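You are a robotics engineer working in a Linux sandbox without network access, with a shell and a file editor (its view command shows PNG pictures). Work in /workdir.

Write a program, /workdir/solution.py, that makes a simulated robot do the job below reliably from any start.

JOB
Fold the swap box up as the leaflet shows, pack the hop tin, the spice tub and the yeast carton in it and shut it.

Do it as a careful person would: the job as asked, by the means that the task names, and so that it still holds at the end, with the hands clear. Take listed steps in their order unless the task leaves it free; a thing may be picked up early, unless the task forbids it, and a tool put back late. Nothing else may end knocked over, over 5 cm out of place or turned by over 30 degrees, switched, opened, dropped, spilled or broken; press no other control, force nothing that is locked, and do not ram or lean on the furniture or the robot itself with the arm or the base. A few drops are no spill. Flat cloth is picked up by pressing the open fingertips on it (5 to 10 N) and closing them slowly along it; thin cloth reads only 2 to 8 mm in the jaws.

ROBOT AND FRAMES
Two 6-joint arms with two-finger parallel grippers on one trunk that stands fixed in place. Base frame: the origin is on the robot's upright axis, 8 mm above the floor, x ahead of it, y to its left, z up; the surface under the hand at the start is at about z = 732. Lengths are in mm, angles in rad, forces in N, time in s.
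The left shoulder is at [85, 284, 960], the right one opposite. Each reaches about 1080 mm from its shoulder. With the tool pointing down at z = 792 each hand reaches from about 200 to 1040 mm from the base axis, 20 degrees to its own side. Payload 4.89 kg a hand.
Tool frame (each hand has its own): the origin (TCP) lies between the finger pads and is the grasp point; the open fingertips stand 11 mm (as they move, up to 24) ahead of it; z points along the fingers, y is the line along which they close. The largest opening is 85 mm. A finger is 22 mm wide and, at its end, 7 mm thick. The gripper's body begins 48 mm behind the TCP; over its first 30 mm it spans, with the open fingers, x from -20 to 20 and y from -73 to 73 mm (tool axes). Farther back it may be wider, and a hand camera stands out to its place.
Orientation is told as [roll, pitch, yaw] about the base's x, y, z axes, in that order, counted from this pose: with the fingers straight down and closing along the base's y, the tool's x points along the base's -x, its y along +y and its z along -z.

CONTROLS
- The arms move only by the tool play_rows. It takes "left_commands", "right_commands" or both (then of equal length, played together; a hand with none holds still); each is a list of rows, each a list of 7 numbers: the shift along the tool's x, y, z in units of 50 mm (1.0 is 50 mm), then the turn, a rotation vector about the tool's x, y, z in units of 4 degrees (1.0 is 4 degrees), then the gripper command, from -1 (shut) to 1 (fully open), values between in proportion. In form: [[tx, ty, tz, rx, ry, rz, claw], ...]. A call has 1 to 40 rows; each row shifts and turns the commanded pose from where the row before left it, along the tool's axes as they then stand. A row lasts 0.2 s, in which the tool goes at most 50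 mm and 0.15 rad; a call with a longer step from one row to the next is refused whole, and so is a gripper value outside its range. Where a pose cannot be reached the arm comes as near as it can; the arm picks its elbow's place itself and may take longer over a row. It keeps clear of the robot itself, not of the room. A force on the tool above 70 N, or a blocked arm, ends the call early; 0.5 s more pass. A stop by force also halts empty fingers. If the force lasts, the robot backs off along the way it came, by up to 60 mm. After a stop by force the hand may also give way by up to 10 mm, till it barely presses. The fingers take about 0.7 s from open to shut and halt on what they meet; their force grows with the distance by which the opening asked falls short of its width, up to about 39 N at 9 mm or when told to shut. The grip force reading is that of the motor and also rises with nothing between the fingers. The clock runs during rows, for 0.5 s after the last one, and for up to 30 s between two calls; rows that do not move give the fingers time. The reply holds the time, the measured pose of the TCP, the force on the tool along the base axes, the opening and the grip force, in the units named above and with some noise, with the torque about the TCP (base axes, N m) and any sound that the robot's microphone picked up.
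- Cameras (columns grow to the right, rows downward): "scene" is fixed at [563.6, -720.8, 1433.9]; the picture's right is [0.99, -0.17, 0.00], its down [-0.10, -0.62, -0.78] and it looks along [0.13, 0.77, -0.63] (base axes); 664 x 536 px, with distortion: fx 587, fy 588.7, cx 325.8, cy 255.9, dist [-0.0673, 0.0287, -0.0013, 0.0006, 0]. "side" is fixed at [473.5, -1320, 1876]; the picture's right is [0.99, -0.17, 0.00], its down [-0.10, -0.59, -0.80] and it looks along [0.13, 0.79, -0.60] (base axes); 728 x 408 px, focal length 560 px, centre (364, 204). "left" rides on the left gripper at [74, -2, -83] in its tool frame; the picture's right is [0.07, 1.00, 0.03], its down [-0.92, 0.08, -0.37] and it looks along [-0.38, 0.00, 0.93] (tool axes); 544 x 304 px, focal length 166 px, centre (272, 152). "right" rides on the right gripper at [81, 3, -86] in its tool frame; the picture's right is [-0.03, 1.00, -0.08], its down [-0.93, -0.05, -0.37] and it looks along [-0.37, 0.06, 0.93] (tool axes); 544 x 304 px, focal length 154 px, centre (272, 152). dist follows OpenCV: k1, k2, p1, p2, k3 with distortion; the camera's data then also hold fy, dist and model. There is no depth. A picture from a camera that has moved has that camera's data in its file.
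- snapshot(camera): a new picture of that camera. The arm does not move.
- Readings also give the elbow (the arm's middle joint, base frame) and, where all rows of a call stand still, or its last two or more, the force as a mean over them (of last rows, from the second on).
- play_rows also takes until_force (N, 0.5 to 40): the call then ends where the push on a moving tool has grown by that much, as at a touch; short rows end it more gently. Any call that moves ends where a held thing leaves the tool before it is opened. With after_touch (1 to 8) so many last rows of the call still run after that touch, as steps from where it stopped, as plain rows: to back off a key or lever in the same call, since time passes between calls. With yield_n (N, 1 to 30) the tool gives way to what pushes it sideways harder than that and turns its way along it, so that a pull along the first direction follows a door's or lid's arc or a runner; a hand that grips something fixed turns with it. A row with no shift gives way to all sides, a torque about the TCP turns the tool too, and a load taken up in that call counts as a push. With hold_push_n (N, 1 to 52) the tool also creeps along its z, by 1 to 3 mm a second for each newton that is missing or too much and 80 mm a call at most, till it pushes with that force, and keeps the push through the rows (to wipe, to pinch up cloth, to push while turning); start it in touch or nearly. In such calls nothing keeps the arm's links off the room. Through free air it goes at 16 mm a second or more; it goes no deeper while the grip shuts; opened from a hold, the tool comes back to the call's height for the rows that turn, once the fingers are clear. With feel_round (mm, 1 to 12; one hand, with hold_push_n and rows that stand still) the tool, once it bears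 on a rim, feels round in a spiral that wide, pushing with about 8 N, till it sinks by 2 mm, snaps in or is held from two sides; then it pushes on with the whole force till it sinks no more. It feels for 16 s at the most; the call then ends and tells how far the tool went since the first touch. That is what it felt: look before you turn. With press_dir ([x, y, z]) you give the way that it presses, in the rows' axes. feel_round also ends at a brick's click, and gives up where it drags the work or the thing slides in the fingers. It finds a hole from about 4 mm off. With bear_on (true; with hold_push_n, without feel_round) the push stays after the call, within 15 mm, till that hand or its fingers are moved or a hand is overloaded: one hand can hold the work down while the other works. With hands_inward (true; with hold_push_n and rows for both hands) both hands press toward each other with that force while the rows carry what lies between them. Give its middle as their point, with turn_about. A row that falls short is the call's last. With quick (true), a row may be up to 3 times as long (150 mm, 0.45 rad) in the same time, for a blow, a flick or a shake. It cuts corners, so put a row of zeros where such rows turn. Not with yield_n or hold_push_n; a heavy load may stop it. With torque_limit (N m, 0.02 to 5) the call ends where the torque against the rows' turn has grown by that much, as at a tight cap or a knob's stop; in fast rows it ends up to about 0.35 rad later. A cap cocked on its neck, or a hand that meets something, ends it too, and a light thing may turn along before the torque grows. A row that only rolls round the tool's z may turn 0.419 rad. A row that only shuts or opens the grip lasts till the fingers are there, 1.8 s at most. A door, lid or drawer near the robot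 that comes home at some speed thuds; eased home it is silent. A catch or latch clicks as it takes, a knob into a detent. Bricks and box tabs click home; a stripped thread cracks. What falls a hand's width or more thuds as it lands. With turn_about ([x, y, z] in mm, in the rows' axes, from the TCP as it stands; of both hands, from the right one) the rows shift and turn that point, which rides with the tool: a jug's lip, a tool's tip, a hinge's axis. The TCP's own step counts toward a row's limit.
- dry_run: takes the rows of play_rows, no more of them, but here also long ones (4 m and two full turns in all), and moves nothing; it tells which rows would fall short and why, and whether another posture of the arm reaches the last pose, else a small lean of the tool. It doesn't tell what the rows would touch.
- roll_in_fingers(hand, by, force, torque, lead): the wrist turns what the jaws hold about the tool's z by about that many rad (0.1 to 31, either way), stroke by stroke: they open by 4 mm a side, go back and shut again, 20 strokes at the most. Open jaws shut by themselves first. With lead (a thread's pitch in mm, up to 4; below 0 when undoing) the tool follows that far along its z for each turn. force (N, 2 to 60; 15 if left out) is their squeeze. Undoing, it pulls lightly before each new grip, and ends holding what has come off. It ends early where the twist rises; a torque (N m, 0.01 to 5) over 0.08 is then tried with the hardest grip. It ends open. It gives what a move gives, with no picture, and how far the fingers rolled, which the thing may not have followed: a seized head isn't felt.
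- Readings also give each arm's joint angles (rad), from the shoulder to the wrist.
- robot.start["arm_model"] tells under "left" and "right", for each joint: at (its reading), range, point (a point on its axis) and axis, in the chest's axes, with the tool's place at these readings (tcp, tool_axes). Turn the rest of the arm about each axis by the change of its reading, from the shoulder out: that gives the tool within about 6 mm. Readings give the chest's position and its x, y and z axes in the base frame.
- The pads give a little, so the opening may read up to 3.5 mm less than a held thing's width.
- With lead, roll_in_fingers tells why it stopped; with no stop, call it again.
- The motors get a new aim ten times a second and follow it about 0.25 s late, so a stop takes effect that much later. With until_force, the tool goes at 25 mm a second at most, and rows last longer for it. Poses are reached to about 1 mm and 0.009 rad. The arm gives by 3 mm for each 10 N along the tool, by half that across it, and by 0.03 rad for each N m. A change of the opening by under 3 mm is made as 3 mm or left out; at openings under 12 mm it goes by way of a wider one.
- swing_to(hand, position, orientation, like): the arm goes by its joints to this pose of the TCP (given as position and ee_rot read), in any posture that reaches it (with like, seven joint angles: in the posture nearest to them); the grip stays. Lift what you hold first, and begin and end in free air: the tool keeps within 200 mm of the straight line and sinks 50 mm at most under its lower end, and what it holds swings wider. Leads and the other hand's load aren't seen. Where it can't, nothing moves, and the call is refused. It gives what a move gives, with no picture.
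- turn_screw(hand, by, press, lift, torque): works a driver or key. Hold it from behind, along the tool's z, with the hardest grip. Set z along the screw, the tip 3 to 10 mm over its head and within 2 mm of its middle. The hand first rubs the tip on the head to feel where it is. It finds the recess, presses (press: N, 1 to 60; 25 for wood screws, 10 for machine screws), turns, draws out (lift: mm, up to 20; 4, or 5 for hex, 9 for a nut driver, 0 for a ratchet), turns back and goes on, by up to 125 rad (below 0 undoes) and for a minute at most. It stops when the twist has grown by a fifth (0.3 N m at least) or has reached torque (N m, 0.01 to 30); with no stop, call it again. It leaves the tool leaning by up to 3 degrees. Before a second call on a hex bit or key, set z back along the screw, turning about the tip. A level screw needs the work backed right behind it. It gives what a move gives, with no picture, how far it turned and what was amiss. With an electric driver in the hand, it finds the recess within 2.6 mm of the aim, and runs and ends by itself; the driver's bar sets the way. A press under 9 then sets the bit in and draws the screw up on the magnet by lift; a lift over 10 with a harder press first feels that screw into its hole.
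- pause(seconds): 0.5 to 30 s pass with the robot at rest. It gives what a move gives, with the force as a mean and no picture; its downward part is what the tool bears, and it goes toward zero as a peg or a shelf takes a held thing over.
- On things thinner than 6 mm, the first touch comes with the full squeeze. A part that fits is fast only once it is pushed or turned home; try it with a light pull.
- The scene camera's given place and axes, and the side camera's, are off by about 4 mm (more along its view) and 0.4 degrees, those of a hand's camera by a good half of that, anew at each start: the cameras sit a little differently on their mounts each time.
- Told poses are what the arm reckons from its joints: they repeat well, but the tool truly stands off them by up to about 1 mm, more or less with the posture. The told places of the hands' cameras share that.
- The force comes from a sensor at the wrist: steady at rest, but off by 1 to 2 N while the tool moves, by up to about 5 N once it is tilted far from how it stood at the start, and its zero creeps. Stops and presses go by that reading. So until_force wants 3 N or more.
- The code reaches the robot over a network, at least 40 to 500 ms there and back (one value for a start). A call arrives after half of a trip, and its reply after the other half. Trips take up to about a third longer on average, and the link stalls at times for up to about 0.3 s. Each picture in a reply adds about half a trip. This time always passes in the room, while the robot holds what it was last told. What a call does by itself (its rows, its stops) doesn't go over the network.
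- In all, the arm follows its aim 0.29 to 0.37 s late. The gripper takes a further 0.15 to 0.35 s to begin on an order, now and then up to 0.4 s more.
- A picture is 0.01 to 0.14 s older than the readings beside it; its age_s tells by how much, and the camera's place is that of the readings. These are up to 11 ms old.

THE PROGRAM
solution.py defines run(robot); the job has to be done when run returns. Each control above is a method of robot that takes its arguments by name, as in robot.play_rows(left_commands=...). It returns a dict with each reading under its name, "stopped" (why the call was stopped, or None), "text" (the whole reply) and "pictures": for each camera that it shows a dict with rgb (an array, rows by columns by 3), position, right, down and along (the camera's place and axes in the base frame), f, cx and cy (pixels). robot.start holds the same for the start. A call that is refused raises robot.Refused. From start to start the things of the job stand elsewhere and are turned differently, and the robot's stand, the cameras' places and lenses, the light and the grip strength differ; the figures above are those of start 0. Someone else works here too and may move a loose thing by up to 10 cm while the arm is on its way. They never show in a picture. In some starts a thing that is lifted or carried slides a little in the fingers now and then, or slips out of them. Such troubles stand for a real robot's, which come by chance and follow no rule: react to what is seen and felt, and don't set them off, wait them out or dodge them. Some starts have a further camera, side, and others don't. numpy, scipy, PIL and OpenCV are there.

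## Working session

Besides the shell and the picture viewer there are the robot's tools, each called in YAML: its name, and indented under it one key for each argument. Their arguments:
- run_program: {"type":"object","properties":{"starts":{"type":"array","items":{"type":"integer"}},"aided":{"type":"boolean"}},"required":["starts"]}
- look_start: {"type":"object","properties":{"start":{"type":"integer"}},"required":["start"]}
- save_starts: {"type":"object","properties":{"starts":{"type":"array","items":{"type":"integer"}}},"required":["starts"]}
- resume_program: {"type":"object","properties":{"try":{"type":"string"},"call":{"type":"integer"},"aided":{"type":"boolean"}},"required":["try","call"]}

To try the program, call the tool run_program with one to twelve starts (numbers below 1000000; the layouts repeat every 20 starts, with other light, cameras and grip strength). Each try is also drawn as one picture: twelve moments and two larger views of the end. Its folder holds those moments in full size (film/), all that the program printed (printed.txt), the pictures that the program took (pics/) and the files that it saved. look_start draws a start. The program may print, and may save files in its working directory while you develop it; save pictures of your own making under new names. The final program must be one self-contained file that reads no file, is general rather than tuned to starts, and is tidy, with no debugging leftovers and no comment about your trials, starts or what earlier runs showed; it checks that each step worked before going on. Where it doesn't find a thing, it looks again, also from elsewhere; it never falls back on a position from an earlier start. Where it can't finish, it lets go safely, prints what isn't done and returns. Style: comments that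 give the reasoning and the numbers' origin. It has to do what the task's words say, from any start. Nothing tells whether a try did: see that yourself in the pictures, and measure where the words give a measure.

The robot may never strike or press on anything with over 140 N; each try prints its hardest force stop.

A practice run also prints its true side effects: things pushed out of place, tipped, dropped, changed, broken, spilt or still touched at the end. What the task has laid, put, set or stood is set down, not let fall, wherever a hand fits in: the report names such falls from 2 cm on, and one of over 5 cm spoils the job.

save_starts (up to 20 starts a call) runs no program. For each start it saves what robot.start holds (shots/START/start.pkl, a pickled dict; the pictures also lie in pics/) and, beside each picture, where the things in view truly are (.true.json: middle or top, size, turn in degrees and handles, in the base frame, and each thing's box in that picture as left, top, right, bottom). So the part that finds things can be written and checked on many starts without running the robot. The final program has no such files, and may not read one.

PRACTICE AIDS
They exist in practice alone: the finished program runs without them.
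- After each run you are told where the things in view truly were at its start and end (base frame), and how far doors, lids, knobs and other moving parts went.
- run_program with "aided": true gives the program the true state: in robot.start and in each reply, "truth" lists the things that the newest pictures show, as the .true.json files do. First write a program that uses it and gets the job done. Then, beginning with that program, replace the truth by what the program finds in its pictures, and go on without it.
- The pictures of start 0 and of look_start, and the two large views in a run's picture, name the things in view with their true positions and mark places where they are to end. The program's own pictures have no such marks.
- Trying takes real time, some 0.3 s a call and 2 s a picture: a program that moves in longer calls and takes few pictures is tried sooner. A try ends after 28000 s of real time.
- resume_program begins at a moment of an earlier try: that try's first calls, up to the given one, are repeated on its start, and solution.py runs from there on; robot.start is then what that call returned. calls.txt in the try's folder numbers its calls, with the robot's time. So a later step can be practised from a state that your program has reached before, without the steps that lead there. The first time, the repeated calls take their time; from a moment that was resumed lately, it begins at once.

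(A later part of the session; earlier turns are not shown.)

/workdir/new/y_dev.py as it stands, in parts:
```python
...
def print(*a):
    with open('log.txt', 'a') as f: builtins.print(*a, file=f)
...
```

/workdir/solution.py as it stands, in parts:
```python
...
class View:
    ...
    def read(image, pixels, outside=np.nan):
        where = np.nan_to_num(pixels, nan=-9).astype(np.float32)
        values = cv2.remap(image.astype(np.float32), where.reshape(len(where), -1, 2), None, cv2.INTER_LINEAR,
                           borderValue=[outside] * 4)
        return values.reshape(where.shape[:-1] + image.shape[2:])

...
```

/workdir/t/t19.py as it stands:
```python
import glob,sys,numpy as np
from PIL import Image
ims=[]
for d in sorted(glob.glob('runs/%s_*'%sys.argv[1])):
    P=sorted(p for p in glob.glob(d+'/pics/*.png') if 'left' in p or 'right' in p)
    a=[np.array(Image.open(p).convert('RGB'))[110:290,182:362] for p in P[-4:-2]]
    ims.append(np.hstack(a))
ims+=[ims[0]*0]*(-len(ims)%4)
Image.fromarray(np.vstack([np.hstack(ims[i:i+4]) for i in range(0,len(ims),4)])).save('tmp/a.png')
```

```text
truly, at the end (base frame, mm): swap box middle [546.0, 16.0, 739.0], turned -13.0 degrees; hop tin middle [583.0, 0.0, 751.0], turned -66.0 degrees; swap box inside top [546.0, 18.0, 740.0], turned -13.0 degrees; spice tub middle [506.0, 16.0, 751.0], turned -14.0 degrees; yeast carton middle [557.0, 62.0, 750.0], turned 166.0 degrees; swap box wall top middle [528.0, -60.0, 792.0], turned to 94.0 degrees (shut 90.0, open 0.0); swap box lid middle [547.0, 23.0, 788.0], turned to 94.7 degrees (shut 90.0, open 0.0); swap box front wall middle [527.0, -63.0, 765.0], turned to 89.5 degrees (shut 90.0, open 0.0); swap box back wall middle [565.0, 97.0, 765.0], turned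 to 87.8 degrees (shut 90.0, open 0.0); swap box inner wall middle [528.0, -56.0, 765.0], turned to 85.2 degrees (shut 90.0, open 0.0); swap box lid flap middle [530.0, -52.0, 763.0], turned to 85.0 degrees (shut 90.0, open 0.0); swap box right front ear middle [583.0, -73.0, 765.0], turned to 89.6 degrees (shut 90.0, open 0.0); swap box left front ear middle [472.0, -47.0, 765.0], turned to 89.6 degrees (shut 90.0, open 0.0); swap box right back ear middle [620.0, 79.0, 765.0], turned to 89.5 degrees (shut 90.0, open 0.0); swap box left back ear middle [508.0, 106.0, 765.0], turned to 89.5 degrees (shut 90.0, open 0.0); swap box left lid wing middle [469.0, 40.0, 768.0], turned to 95.5 degrees (shut 90.0, open 0.0)
truly, parts that move: swap box lid flap turns from 90 (shut) to 0 (open) degrees: 0 at the start, 0 to 98.3 on the way, 85 at the end; swap box left lid wing turns from 90 (shut) to 0 (open) degrees: 0 at the start, 0 to 161.7 on the way, 95.5 at the end; swap box lid turns from 90 (shut) to 0 (open) degrees: 0 at the start, 0 to 94.7 on the way, 94.7 at the end; swap box right front ear turns from 90 (shut) to 0 (open) degrees: -0 at the start, -47.6 to 144.5 on the way, 89.6 at the end; swap box left back ear turns from 90 (shut) to 0 (open) degrees: 0 at the start, -55.4 to 146.5 on the way, 89.5 at the end; swap box right lid wing turns from 90 (shut) to 0 (open) degrees: 0 at the start, 0 to 160.1 on the way, 94.6 at the end; swap box back wall turns from 90 (shut) to 0 (open) degrees: -0 at the start, -0.1 to 90.5 on the way, 87.8 at the end; swap box inner wall turns from 90 (shut) to 0 (open) degrees: -0 at the start, -1.4 to 110.5 on the way, 85.2 at the end
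The box is folded, packed and shut.

start 239: the program ran to its end; ended at 755 s after 313 calls; force stops 0; side effects: none; picture: runs/063_start239/film.png
truly, at the start (base frame, mm): swap box middle [654.0, -30.0, 751.0], turned 177.0 degrees; hop tin middle [478.0, 47.0, 762.0], turned 48.0 degrees; swap box inside top [654.0, -32.0, 753.0], turned 177.0 degrees; spice tub middle [676.0, 255.0, 761.0], turned 149.0 degrees; yeast carton middle [559.0, -450.0, 760.0], turned -34.0 degrees; swap box inner wall middle [663.0, 137.0, 751.0], turned to -0.0 degrees (shut 90.0, open 0.0); swap box wall top middle [661.0, 108.0, 751.0], turned to -0.0 degrees (shut 90.0, open 0.0); swap box front wall middle [660.0, 78.0, 751.0], turned to -0.0 degrees (shut 90.0, open 0.0); swap box right front ear middle [547.0, 83.0, 751.0], turned to -0.0 degrees (shut 90.0, open 0.0); swap box left front ear middle [772.0, 72.0, 751.0], turned to -0.0 degrees (shut 90.0, open 0.0); swap box lid flap middle [639.0, -339.0, 751.0], turned to 0.0 degrees (shut 90.0, open 0.0); leaflet middle [933.0, 95.0, 882.0], turned -86.0 degrees; swap box right side middle [541.0, -24.0, 751.0], turned to -0.0 degrees (shut 90.0, open 0.0); swap box lid middle [644.0, -241.0, 751.0], turned to 0.0 degrees (shut 90.0, open 0.0); swap box left lid wing middle [746.0, -249.0, 751.0], turned to 0.0 degrees (shut 90.0, open 0.0); swap box right lid wing middle [541.0, -239.0, 751.0], turned to 0.0 degrees (shut 90.0, open 0.0)
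truly, at the end (base frame, mm): swap box middle [628.0, -61.0, 751.0], turned -166.0 degrees; hop tin middle [662.0, -46.0, 765.0], turned 62.0 degrees; swap box inside top [629.0, -63.0, 753.0], turned -166.0 degrees; spice tub middle [586.0, -63.0, 764.0], turned 162.0 degrees; yeast carton middle [641.0, -107.0, 763.0], turned 14.0 degrees; swap box wall top middle [610.0, 15.0, 804.0], turned to 94.2 degrees (shut 90.0, open 0.0); swap box lid middle [630.0, -68.0, 801.0], turned to 94.7 degrees (shut 90.0, open 0.0); swap box front wall middle [609.0, 18.0, 778.0], turned to 89.5 degrees (shut 90.0, open 0.0); swap box back wall middle [648.0, -141.0, 778.0], turned to 87.8 degrees (shut 90.0, open 0.0); swap box inner wall middle [610.0, 11.0, 778.0], turned to 85.1 degrees (shut 90.0, open 0.0); swap box lid flap middle [612.0, 7.0, 776.0], turned to 85.1 degrees (shut 90.0, open 0.0); swap box right front ear middle [554.0, 1.0, 778.0], turned to 89.6 degrees (shut 90.0, open 0.0); swap box left front ear middle [665.0, 29.0, 778.0], turned to 89.6 degrees (shut 90.0, open 0.0); swap box right back ear middle [592.0, -151.0, 778.0], turned to 89.5 degrees (shut 90.0, open 0.0); swap box left back ear middle [703.0, -124.0, 778.0], turned to 89.5 degrees (shut 90.0, open 0.0); swap box right lid wing middle [552.0, -85.0, 780.0], turned to 95.0 degrees (shut 90.0, open 0.0)
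truly, parts that move: swap box inner wall turns from 90 (shut) to 0 (open) degrees: -0 at the start, -1.4 to 110.4 on the way, 85.1 at the end; swap box wall top turns from 90 (shut) to 0 (open) degrees: -0 at the start, -0 to 97.5 on the way, 94.2 at the end; swap box front wall turns from 90 (shut) to 0 (open) degrees: -0 at the start, -0 to 90.6 on the way, 89.5 at the end; swap box right front ear turns from 90 (shut) to 0 (open) degrees: -0 at the start, -48.5 to 148.1 on the way, 89.6 at the end; swap box left front ear turns from 90 (shut) to 0 (open) degrees: -0 at the start, -46.2 to 144.3 on the way, 89.6 at the end; swap box lid flap turns from 90 (shut) to 0 (open) degrees: 0 at the start, 0 to 99.3 on the way, 85.1 at the end; swap box right side turns from 90 (shut) to 0 (open) degrees: -0 at the start, -0 to 151.9 on the way, 89.9 at the end; swap box lid turns from 90 (shut) to 0 (open) degrees: 0 at the start, 0 to 94.7 on the way, 94.7 at the end
The box is folded, packed and shut.

start 240: the program ran to its end; ended at 682 s after 277 calls; force stops 0; side effects: none; picture: runs/063_start240/film.png
truly, at the start (base frame, mm): swap box middle [659.0, 117.0, 734.0], turned -140.0 degrees; hop tin middle [678.0, 395.0, 743.0], turned 141.0 degrees; swap box inside top [660.0, 116.0, 735.0], turned -140.0 degrees; spice tub middle [574.0, 366.0, 743.0], turned 111.0 degrees; yeast carton middle [729.0, -290.0, 742.0], turned 155.0 degrees; swap box inner wall middle [551.0, 245.0, 734.0], turned to -0.0 degrees (shut 90.0, open 0.0); swap box wall top middle [570.0, 222.0, 734.0], turned to -0.0 degrees (shut 90.0, open 0.0); swap box left front ear middle [676.0, 272.0, 734.0], turned to -0.0 degrees (shut 90.0, open 0.0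); swap box right back ear middle [643.0, -38.0, 734.0], turned to 0.0 degrees (shut 90.0, open 0.0); swap box front wall middle [589.0, 200.0, 734.0], turned to -0.0 degrees (shut 90.0, open 0.0); swap box right side middle [573.0, 44.0, 734.0], turned to -0.0 degrees (shut 90.0, open 0.0); swap box right lid wing middle [720.0, -113.0, 734.0], turned to 0.0 degrees (shut 90.0, open 0.0); swap box back wall middle [729.0, 34.0, 734.0], turned to -0.0 degrees (shut 90.0, open 0.0); swap box right front ear middle [504.0, 126.0, 734.0], turned to -0.0 degrees (shut 90.0, open 0.0); swap box left side middle [746.0, 190.0, 734.0], turned to -0.0 degrees (shut 90.0, open 0.0); swap box lid middle [796.0, -44.0, 734.0], turned to 0.0 degrees (shut 90.0, open 0.0)
truly, at the end (base frame, mm): swap box middle [623.0, 106.0, 734.0], turned -167.0 degrees; hop tin middle [660.0, 124.0, 746.0], turned 123.0 degrees; swap box inside top [623.0, 104.0, 735.0], turned -167.0 degrees; spice tub middle [581.0, 107.0, 746.0], turned 124.0 degrees; yeast carton middle [633.0, 61.0, 745.0], turned -168.0 degrees; swap box wall top middle [606.0, 183.0, 786.0], turned to 93.9 degrees (shut 90.0, open 0.0); swap box lid middle [625.0, 99.0, 783.0], turned to 94.7 degrees (shut 90.0, open 0.0); swap box back wall middle [641.0, 25.0, 760.0], turned to 87.8 degrees (shut 90.0, open 0.0); swap box front wall middle [605.0, 186.0, 760.0], turned to 89.5 degrees (shut 90.0, open 0.0); swap box inner wall middle [607.0, 179.0, 760.0], turned to 85.3 degrees (shut 90.0, open 0.0); swap box lid flap middle [608.0, 174.0, 758.0], turned to 85.1 degrees (shut 90.0, open 0.0); swap box left back ear middle [696.0, 42.0, 760.0], turned to 89.5 degrees (shut 90.0, open 0.0); swap box right back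 ear middle [584.0, 17.0, 760.0], turned to 89.5 degrees (shut 90.0, open 0.0); swap box right front ear middle [550.0, 170.0, 760.0], turned to 89.6 degrees (shut 90.0, open 0.0); swap box left front ear middle [662.0, 195.0, 760.0], turned to 89.6 degrees (shut 90.0, open 0.0); swap box left lid wing middle [702.0, 119.0, 763.0], turned to 94.8 degrees (shut 90.0, open 0.0)
truly, parts that move: swap box inner wall turns from 90 (shut) to 0 (open) degrees: -0 at the start, -0 to 111.1 on the way, 85.3 at the end; swap box wall top turns from 90 (shut) to 0 (open) degrees: -0 at the start, -0 to 97.9 on the way, 93.9 at the end; swap box left front ear turns from 90 (shut) to 0 (open) degrees: -0 at the start, -49.5 to 145.3 on the way, 89.6 at the end; swap box right back ear turns from 90 (shut) to 0 (open) degrees: 0 at the start, -51.1 to 147.6 on the way, 89.5 at the end; swap box front wall turns from 90 (shut) to 0 (open) degrees: -0 at the start, -0 to 90.5 on the way, 89.5 at the end; swap box right side turns from 90 (shut) to 0 (open) degrees: -0 at the start, -0 to 152.6 on the way, 90 at the end; swap box right lid wing turns from 90 (shut) to 0 (open) degrees: 0 at the start, 0 to 159.9 on the way, 94.1 at the end; swap box back wall turns from 90 (shut) to 0 (open) degrees: -0 at the start, -0.1 to 90.5 on the way, 87.8 at the end
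The box is folded, packed and shut.

start 243: the program ran to its end; ended at 685 s after 273 calls; force stops 0; side effects: none; picture: runs/063_start243/film.png
truly, at the start (base frame, mm): swap box middle [568.0, 27.0, 751.0], turned -160.0 degrees; hop tin middle [487.0, 363.0, 760.0], turned 44.0 degrees; swap box inside top [568.0, 25.0, 753.0], turned -160.0 degrees; spice tub middle [503.0, -379.0, 760.0], turned 165.0 degrees; yeast carton middle [632.0, 408.0, 760.0], turned -14.0 degrees; marmalade jar middle [679.0, 524.0, 804.0], turned -156.0 degrees; swap box right lid wing middle [546.0, -210.0, 751.0], turned to 0.0 degrees (shut 90.0, open 0.0); swap box right back ear middle [499.0, -113.0, 751.0], turned to 0.0 degrees (shut 90.0, open 0.0); swap box lid middle [641.0, -171.0, 751.0], turned to 0.0 degrees (shut 90.0, open 0.0); swap box back wall middle [605.0, -75.0, 751.0], turned to -0.0 degrees (shut 90.0, open 0.0); swap box lid flap middle [675.0, -263.0, 751.0], turned to 0.0 degrees (shut 90.0, open 0.0); swap box right side middle [462.0, -12.0, 751.0], turned to -0.0 degrees (shut 90.0, open 0.0); swap box left lid wing middle [738.0, -139.0, 751.0], turned to 0.0 degrees (shut 90.0, open 0.0); swap box left back ear middle [711.0, -35.0, 751.0], turned to 0.0 degrees (shut 90.0, open 0.0); disc case middle [917.0, 465.0, 812.0], turned -127.0 degrees; swap box inner wall middle [510.0, 184.0, 751.0], turned to -0.0 degrees (shut 90.0, open 0.0)
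truly, at the end (base frame, mm): swap box middle [569.0, 49.0, 751.0], turned 173.0 degrees; hop tin middle [610.0, 52.0, 763.0], turned 37.0 degrees; swap box inside top [569.0, 47.0, 753.0], turned 173.0 degrees; spice tub middle [531.0, 63.0, 763.0], turned 158.0 degrees; yeast carton middle [565.0, 2.0, 763.0], turned 173.0 degrees; swap box wall top middle [579.0, 126.0, 804.0], turned to 94.0 degrees (shut 90.0, open 0.0); swap box lid middle [569.0, 42.0, 801.0], turned to 94.7 degrees (shut 90.0, open 0.0); swap box back wall middle [559.0, -33.0, 778.0], turned to 87.8 degrees (shut 90.0, open 0.0); swap box front wall middle [580.0, 130.0, 778.0], turned to 89.5 degrees (shut 90.0, open 0.0); swap box inner wall middle [579.0, 123.0, 778.0], turned to 85.3 degrees (shut 90.0, open 0.0); swap box lid flap middle [578.0, 118.0, 776.0], turned to 85.1 degrees (shut 90.0, open 0.0); swap box right back ear middle [503.0, -22.0, 778.0], turned to 89.5 degrees (shut 90.0, open 0.0); swap box left back ear middle [616.0, -36.0, 778.0], turned to 89.5 degrees (shut 90.0, open 0.0); swap box right front ear middle [522.0, 133.0, 778.0], turned to 89.6 degrees (shut 90.0, open 0.0); swap box left front ear middle [636.0, 119.0, 778.0], turned to 89.6 degrees (shut 90.0, open 0.0); swap box left lid wing middle [648.0, 34.0, 780.0], turned to 94.9 degrees (shut 90.0, open 0.0)
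truly, parts that move: swap box right lid wing turns from 90 (shut) to 0 (open) degrees: 0 at the start, 0 to 162.4 on the way, 95.7 at the end; swap box right back ear turns from 90 (shut) to 0 (open) degrees: 0 at the start, -60 to 146.4 on the way, 89.5 at the end; swap box lid turns from 90 (shut) to 0 (open) degrees: 0 at the start, 0 to 94.7 on the way, 94.7 at the end; swap box back wall turns from 90 (shut) to 0 (open) degrees: -0 at the start, -0.1 to 90.5 on the way, 87.8 at the end; swap box lid flap turns from 90 (shut) to 0 (open) degrees: 0 at the start, 0 to 101.1 on the way, 85.1 at the end; swap box right side turns from 90 (shut) to 0 (open) degrees: -0 at the start, -0 to 155.2 on the way, 89.7 at the end; swap box left lid wing turns from 90 (shut) to 0 (open) degrees: 0 at the start, 0 to 161.5 on the way, 94.9 at the end; swap box left back ear turns from 90 (shut) to 0 (open) degrees: 0 at the start, -42.9 to 148.1 on the way, 89.5 at the end
The box is folded, packed and shut.

start 247: the program ran to its end; ended at 773 s after 316 calls; force stops 0; side effects: none; picture: runs/063_start247/film.png
truly, at the start (base frame, mm): swap box middle [654.0, -229.0, 749.0], turned 31.0 degrees; hop tin middle [907.0, 169.0, 758.0], turned 85.0 degrees; swap box inside top [653.0, -227.0, 750.0], turned 31.0 degrees; spice tub middle [516.0, -501.0, 757.0], turned -171.0 degrees; yeast carton middle [712.0, 118.0, 757.0], turned -27.0 degrees; swap box left side middle [557.0, -288.0, 749.0], turned to 0.0 degrees (shut 90.0, open 0.0); swap box left front ear middle [613.0, -379.0, 749.0], turned to -0.0 degrees (shut 90.0, open 0.0); swap box lid flap middle [493.0, 36.0, 749.0], turned to 0.0 degrees (shut 90.0, open 0.0); swap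 box right lid wing middle [630.0, 8.0, 749.0], turned to 0.0 degrees (shut 90.0, open 0.0); swap box left back ear middle [501.0, -196.0, 749.0], turned to 0.0 degrees (shut 90.0, open 0.0); swap box lid middle [544.0, -48.0, 749.0], turned to -0.0 degrees (shut 90.0, open 0.0); swap box left lid wing middle [455.0, -99.0, 749.0], turned to 0.0 degrees (shut 90.0, open 0.0); swap box front wall middle [710.0, -321.0, 749.0], turned to -0.0 degrees (shut 90.0, open 0.0); swap box right back ear middle [694.0, -78.0, 749.0], turned to 0.0 degrees (shut 90.0, open 0.0); swap box back wall middle [597.0, -136.0, 749.0], turned to -0.0 degrees (shut 90.0, open 0.0); swap box wall top middle [726.0, -347.0, 749.0], turned to -0.0 degrees (shut 90.0, open 0.0)
truly, at the end (base frame, mm): swap box middle [675.0, -146.0, 749.0], turned -3.0 degrees; hop tin middle [713.0, -158.0, 761.0], turned 79.0 degrees; swap box inside top [675.0, -144.0, 750.0], turned -3.0 degrees; spice tub middle [634.0, -154.0, 760.0], turned -174.0 degrees; yeast carton middle [677.0, -98.0, 760.0], turned -2.0 degrees; swap box wall top middle [671.0, -224.0, 802.0], turned to 94.7 degrees (shut 90.0, open 0.0); swap box lid middle [675.0, -139.0, 798.0], turned to 94.7 degrees (shut 90.0, open 0.0); swap box back wall middle [678.0, -63.0, 775.0], turned to 87.8 degrees (shut 90.0, open 0.0); swap box front wall middle [671.0, -228.0, 775.0], turned to 89.5 degrees (shut 90.0, open 0.0); swap box inner wall middle [671.0, -221.0, 775.0], turned to 84.5 degrees (shut 90.0, open 0.0); swap box lid flap middle [671.0, -216.0, 773.0], turned to 85.0 degrees (shut 90.0, open 0.0); swap box left back ear middle [621.0, -65.0, 775.0], turned to 89.5 degrees (shut 90.0, open 0.0); swap box right back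 ear middle [735.0, -70.0, 775.0], turned to 89.5 degrees (shut 90.0, open 0.0); swap box right front ear middle [728.0, -227.0, 775.0], turned to 89.6 degrees (shut 90.0, open 0.0); swap box left front ear middle [614.0, -222.0, 775.0], turned to 89.6 degrees (shut 90.0, open 0.0); swap box left lid wing middle [595.0, -138.0, 778.0], turned to 94.7 degrees (shut 90.0, open 0.0)
truly, parts that move: swap box left side turns from 90 (shut) to 0 (open) degrees: 0 at the start, 0 to 153.2 on the way, 90 at the end; swap box left front ear turns from 90 (shut) to 0 (open) degrees: -0 at the start, -53.1 to 149.1 on the way, 89.6 at the end; swap box lid flap turns from 90 (shut) to 0 (open) degrees: 0 at the start, 0 to 99.2 on the way, 85 at the end; swap box right lid wing turns from 90 (shut) to 0 (open) degrees: 0 at the start, 0 to 162.1 on the way, 95.1 at the end; swap box left back ear turns from 90 (shut) to 0 (open) degrees: 0 at the start, -53.1 to 147.8 on the way, 89.5 at the end; swap box lid turns from 90 (shut) to 0 (open) degrees: -0 at the start, -0 to 94.7 on the way, 94.7 at the end; swap box left lid wing turns from 90 (shut) to 0 (open) degrees: 0 at the start, 0 to 161.2 on the way, 94.7 at the end; swap box front wall turns from 90 (shut) to 0 (open) degrees: -0 at the start, -0 to 90.6 on the way, 89.5 at the end
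The box is folded, packed and shut.

start 248: the program ran to its end; ended at 668 s after 272 calls; force stops 0; side effects: none; picture: runs/063_start248/film.png
truly, at the start (base frame, mm): swap box middle [550.0, 97.0, 746.0], turned 160.0 degrees; hop tin middle [654.0, 444.0, 756.0], turned -150.0 degrees; swap box inside top [549.0, 95.0, 747.0], turned 160.0 degrees; spice tub middle [498.0, -459.0, 755.0], turned 137.0 degrees; yeast carton middle [631.0, 365.0, 755.0], turned -114.0 degrees; swap box left lid wing middle [572.0, -140.0, 746.0], turned to 0.0 degrees (shut 90.0, open 0.0); swap box lid middle [477.0, -102.0, 746.0], turned to 0.0 degrees (shut 90.0, open 0.0); swap box lid flap middle [443.0, -194.0, 746.0], turned to 0.0 degrees (shut 90.0, open 0.0); swap box left back ear middle [619.0, -43.0, 746.0], turned to 0.0 degrees (shut 90.0, open 0.0); swap box back wall middle [513.0, -5.0, 746.0], turned to -0.0 degrees (shut 90.0, open 0.0); swap box inner wall middle [608.0, 254.0, 746.0], turned to -0.0 degrees (shut 90.0, open 0.0); swap box right lid wing middle [380.0, -70.0, 746.0], turned to 0.0 degrees (shut 90.0, open 0.0); swap box wall top middle [597.0, 226.0, 746.0], turned to -0.0 degrees (shut 90.0, open 0.0); winter ale bottle middle [818.0, 504.0, 860.0], turned 159.0 degrees; swap box front wall middle [587.0, 198.0, 746.0], turned to -0.0 degrees (shut 90.0, open 0.0); swap box right back ear middle [407.0, 35.0, 746.0], turned to 0.0 degrees (shut 90.0, open 0.0)
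truly, at the end (base frame, mm): swap box middle [610.0, 48.0, 746.0], turned 179.0 degrees; hop tin middle [646.0, 57.0, 759.0], turned 164.0 degrees; swap box inside top [610.0, 47.0, 747.0], turned 179.0 degrees; spice tub middle [570.0, 59.0, 758.0], turned 136.0 degrees; yeast carton middle [608.0, 3.0, 758.0], turned 179.0 degrees; swap box wall top middle [611.0, 127.0, 799.0], turned to 94.5 degrees (shut 90.0, open 0.0); swap box lid middle [610.0, 41.0, 796.0], turned to 94.7 degrees (shut 90.0, open 0.0); swap box front wall middle [611.0, 130.0, 773.0], turned to 89.5 degrees (shut 90.0, open 0.0); swap box inner wall middle [611.0, 123.0, 772.0], turned to 84.7 degrees (shut 90.0, open 0.0); swap box back wall middle [608.0, -34.0, 773.0], turned to 87.8 degrees (shut 90.0, open 0.0); swap box lid flap middle [611.0, 118.0, 770.0], turned to 85.0 degrees (shut 90.0, open 0.0); swap box left front ear middle [668.0, 126.0, 772.0], turned to 89.6 degrees (shut 90.0, open 0.0); swap box right back ear middle [551.0, -29.0, 772.0], turned to 89.5 degrees (shut 90.0, open 0.0); swap box left back ear middle [665.0, -31.0, 772.0], turned to 89.5 degrees (shut 90.0, open 0.0); swap box right lid wing middle [529.0, 45.0, 775.0], turned to 93.9 degrees (shut 90.0, open 0.0); swap box left lid wing middle [690.0, 42.0, 775.0], turned to 93.2 degrees (shut 90.0, open 0.0)
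truly, parts that move: swap box left lid wing turns from 90 (shut) to 0 (open) degrees: 0 at the start, 0 to 158.6 on the way, 93.2 at the end; swap box lid turns from 90 (shut) to 0 (open) degrees: 0 at the start, 0 to 94.7 on the way, 94.7 at the end; swap box lid flap turns from 90 (shut) to 0 (open) degrees: 0 at the start, 0 to 98.2 on the way, 85 at the end; swap box left back ear turns from 90 (shut) to 0 (open) degrees: 0 at the start, -46.5 to 146.8 on the way, 89.5 at the end; swap box back wall turns from 90 (shut) to 0 (open) degrees: -0 at the start, -0.1 to 90.5 on the way, 87.8 at the end; swap box inner wall turns from 90 (shut) to 0 (open) degrees: -0 at the start, -1.4 to 110.7 on the way, 84.7 at the end; swap box right lid wing turns from 90 (shut) to 0 (open) degrees: 0 at the start, 0 to 159.7 on the way, 93.9 at the end; swap box wall top turns from 90 (shut) to 0 (open) degrees: -0 at the start, -0 to 97.9 on the way, 94.5 at the end
The box is folded, packed and shut.

start 251: the program ran to its end; ended at 692 s after 298 calls; force stops 0; side effects: none; picture: runs/063_start251/film.png
truly, at the start (base frame, mm): swap box middle [492.0, -45.0, 743.0], turned -27.0 degrees; hop tin middle [490.0, 403.0, 752.0], turned 154.0 degrees; swap box inside top [493.0, -43.0, 744.0], turned -27.0 degrees; spice tub middle [647.0, 404.0, 752.0], turned -117.0 degrees; yeast carton middle [528.0, -300.0, 752.0], turned 151.0 degrees; swap box lid flap middle [632.0, 231.0, 743.0], turned to 0.0 degrees (shut 90.0, open 0.0); swap box left lid wing middle [498.0, 193.0, 743.0], turned to 0.0 degrees (shut 90.0, open 0.0); swap box right front ear middle [545.0, -192.0, 743.0], turned to -0.0 degrees (shut 90.0, open 0.0); swap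 box lid middle [588.0, 144.0, 743.0], turned to 0.0 degrees (shut 90.0, open 0.0); swap box right side middle [593.0, -96.0, 743.0], turned to -0.0 degrees (shut 90.0, open 0.0); swap box front wall middle [444.0, -142.0, 743.0], turned to -0.0 degrees (shut 90.0, open 0.0); swap box wall top middle [430.0, -168.0, 743.0], turned to -0.0 degrees (shut 90.0, open 0.0); swap box inner wall middle [417.0, -195.0, 743.0], turned to 0.0 degrees (shut 90.0, open 0.0); swap box left back ear middle [440.0, 102.0, 743.0], turned to 0.0 degrees (shut 90.0, open 0.0); swap box right lid wing middle [681.0, 100.0, 743.0], turned to 0.0 degrees (shut 90.0, open 0.0); swap box right back ear middle [642.0, 0.0, 743.0], turned to 0.0 degrees (shut 90.0, open 0.0)
truly, at the end (base frame, mm): swap box middle [558.0, -7.0, 743.0], turned -14.0 degrees; hop tin middle [596.0, -25.0, 755.0], turned 141.0 degrees; swap box inside top [558.0, -5.0, 744.0], turned -14.0 degrees; spice tub middle [517.0, -6.0, 755.0], turned -120.0 degrees; yeast carton middle [568.0, 40.0, 755.0], turned 167.0 degrees; swap box wall top middle [539.0, -83.0, 795.0], turned to 94.0 degrees (shut 90.0, open 0.0); swap box lid middle [559.0, 0.0, 792.0], turned to 94.7 degrees (shut 90.0, open 0.0); swap box front wall middle [538.0, -86.0, 769.0], turned to 89.5 degrees (shut 90.0, open 0.0); swap box back wall middle [577.0, 74.0, 769.0], turned to 87.8 degrees (shut 90.0, open 0.0); swap box inner wall middle [540.0, -79.0, 769.0], turned to 85.2 degrees (shut 90.0, open 0.0); swap box lid flap middle [541.0, -75.0, 767.0], turned to 85.0 degrees (shut 90.0, open 0.0); swap box right front ear middle [595.0, -97.0, 769.0], turned to 89.6 degrees (shut 90.0, open 0.0); swap box left front ear middle [483.0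, -69.0, 769.0], turned to 89.6 degrees (shut 90.0, open 0.0); swap box left back ear middle [521.0, 83.0, 769.0], turned to 89.5 degrees (shut 90.0, open 0.0); swap box right back ear middle [632.0, 56.0, 769.0], turned to 89.5 degrees (shut 90.0, open 0.0); swap box left lid wing middle [480.0, 17.0, 772.0], turned to 94.1 degrees (shut 90.0, open 0.0)
truly, parts that move: swap box lid flap turns from 90 (shut) to 0 (open) degrees: 0 at the start, 0 to 98.9 on the way, 85 at the end; swap box left lid wing turns from 90 (shut) to 0 (open) degrees: 0 at the start, 0 to 160.2 on the way, 94.1 at the end; swap box right front ear turns from 90 (shut) to 0 (open) degrees: -0 at the start, -40.4 to 144.3 on the way, 89.6 at the end; swap box lid turns from 90 (shut) to 0 (open) degrees: 0 at the start, 0 to 94.7 on the way, 94.7 at the end; swap box right side turns from 90 (shut) to 0 (open) degrees: -0 at the start, -0 to 149.9 on the way, 89.7 at the end; swap box front wall turns from 90 (shut) to 0 (open) degrees: -0 at the start, -0 to 90.8 on the way, 89.5 at the end; swap box wall top turns from 90 (shut) to 0 (open) degrees: -0 at the start, -0 to 97.8 on the way, 94 at the end; swap box inner wall turns from 90 (shut) to 0 (open) degrees: 0 at the start, -1.3 to 111.1 on the way, 85.2 at the end
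pack the spice tub: stopped in row 5 (left hand): the held thing left the tool; the commanded pose is now the measured one
The box is folded, packed and shut.
```

```bash
cd /workdir; python3 t/t19.py 063
```

```text
(no output)
```

```bash
cd /workdir && cmp solution.py solution_063.py.txt && echo same && wc -l solution.py && python -c "import ast;ast.parse(open('solution.py').read());print('ok')" && grep -n -i -E "truth|open\(|imwrite|pickle|start [0-9]|run 0[0-9]" solution.py | head
```

```text
same
1412 solution.py
ok
```

View /workdir/tmp/a.png

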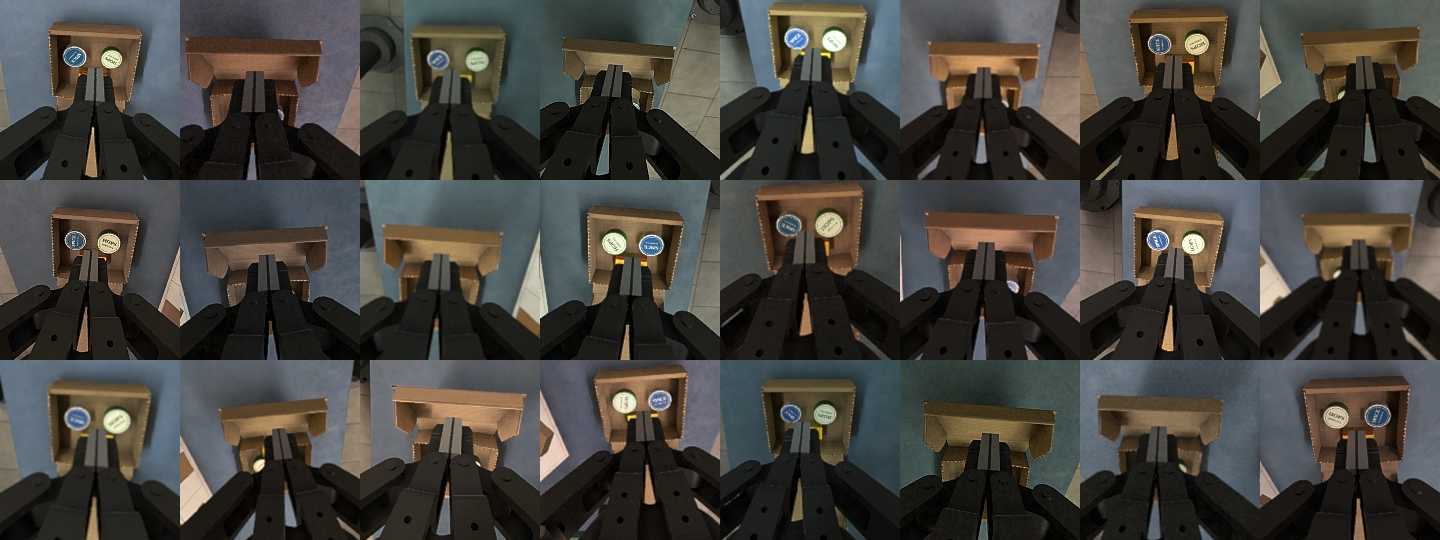

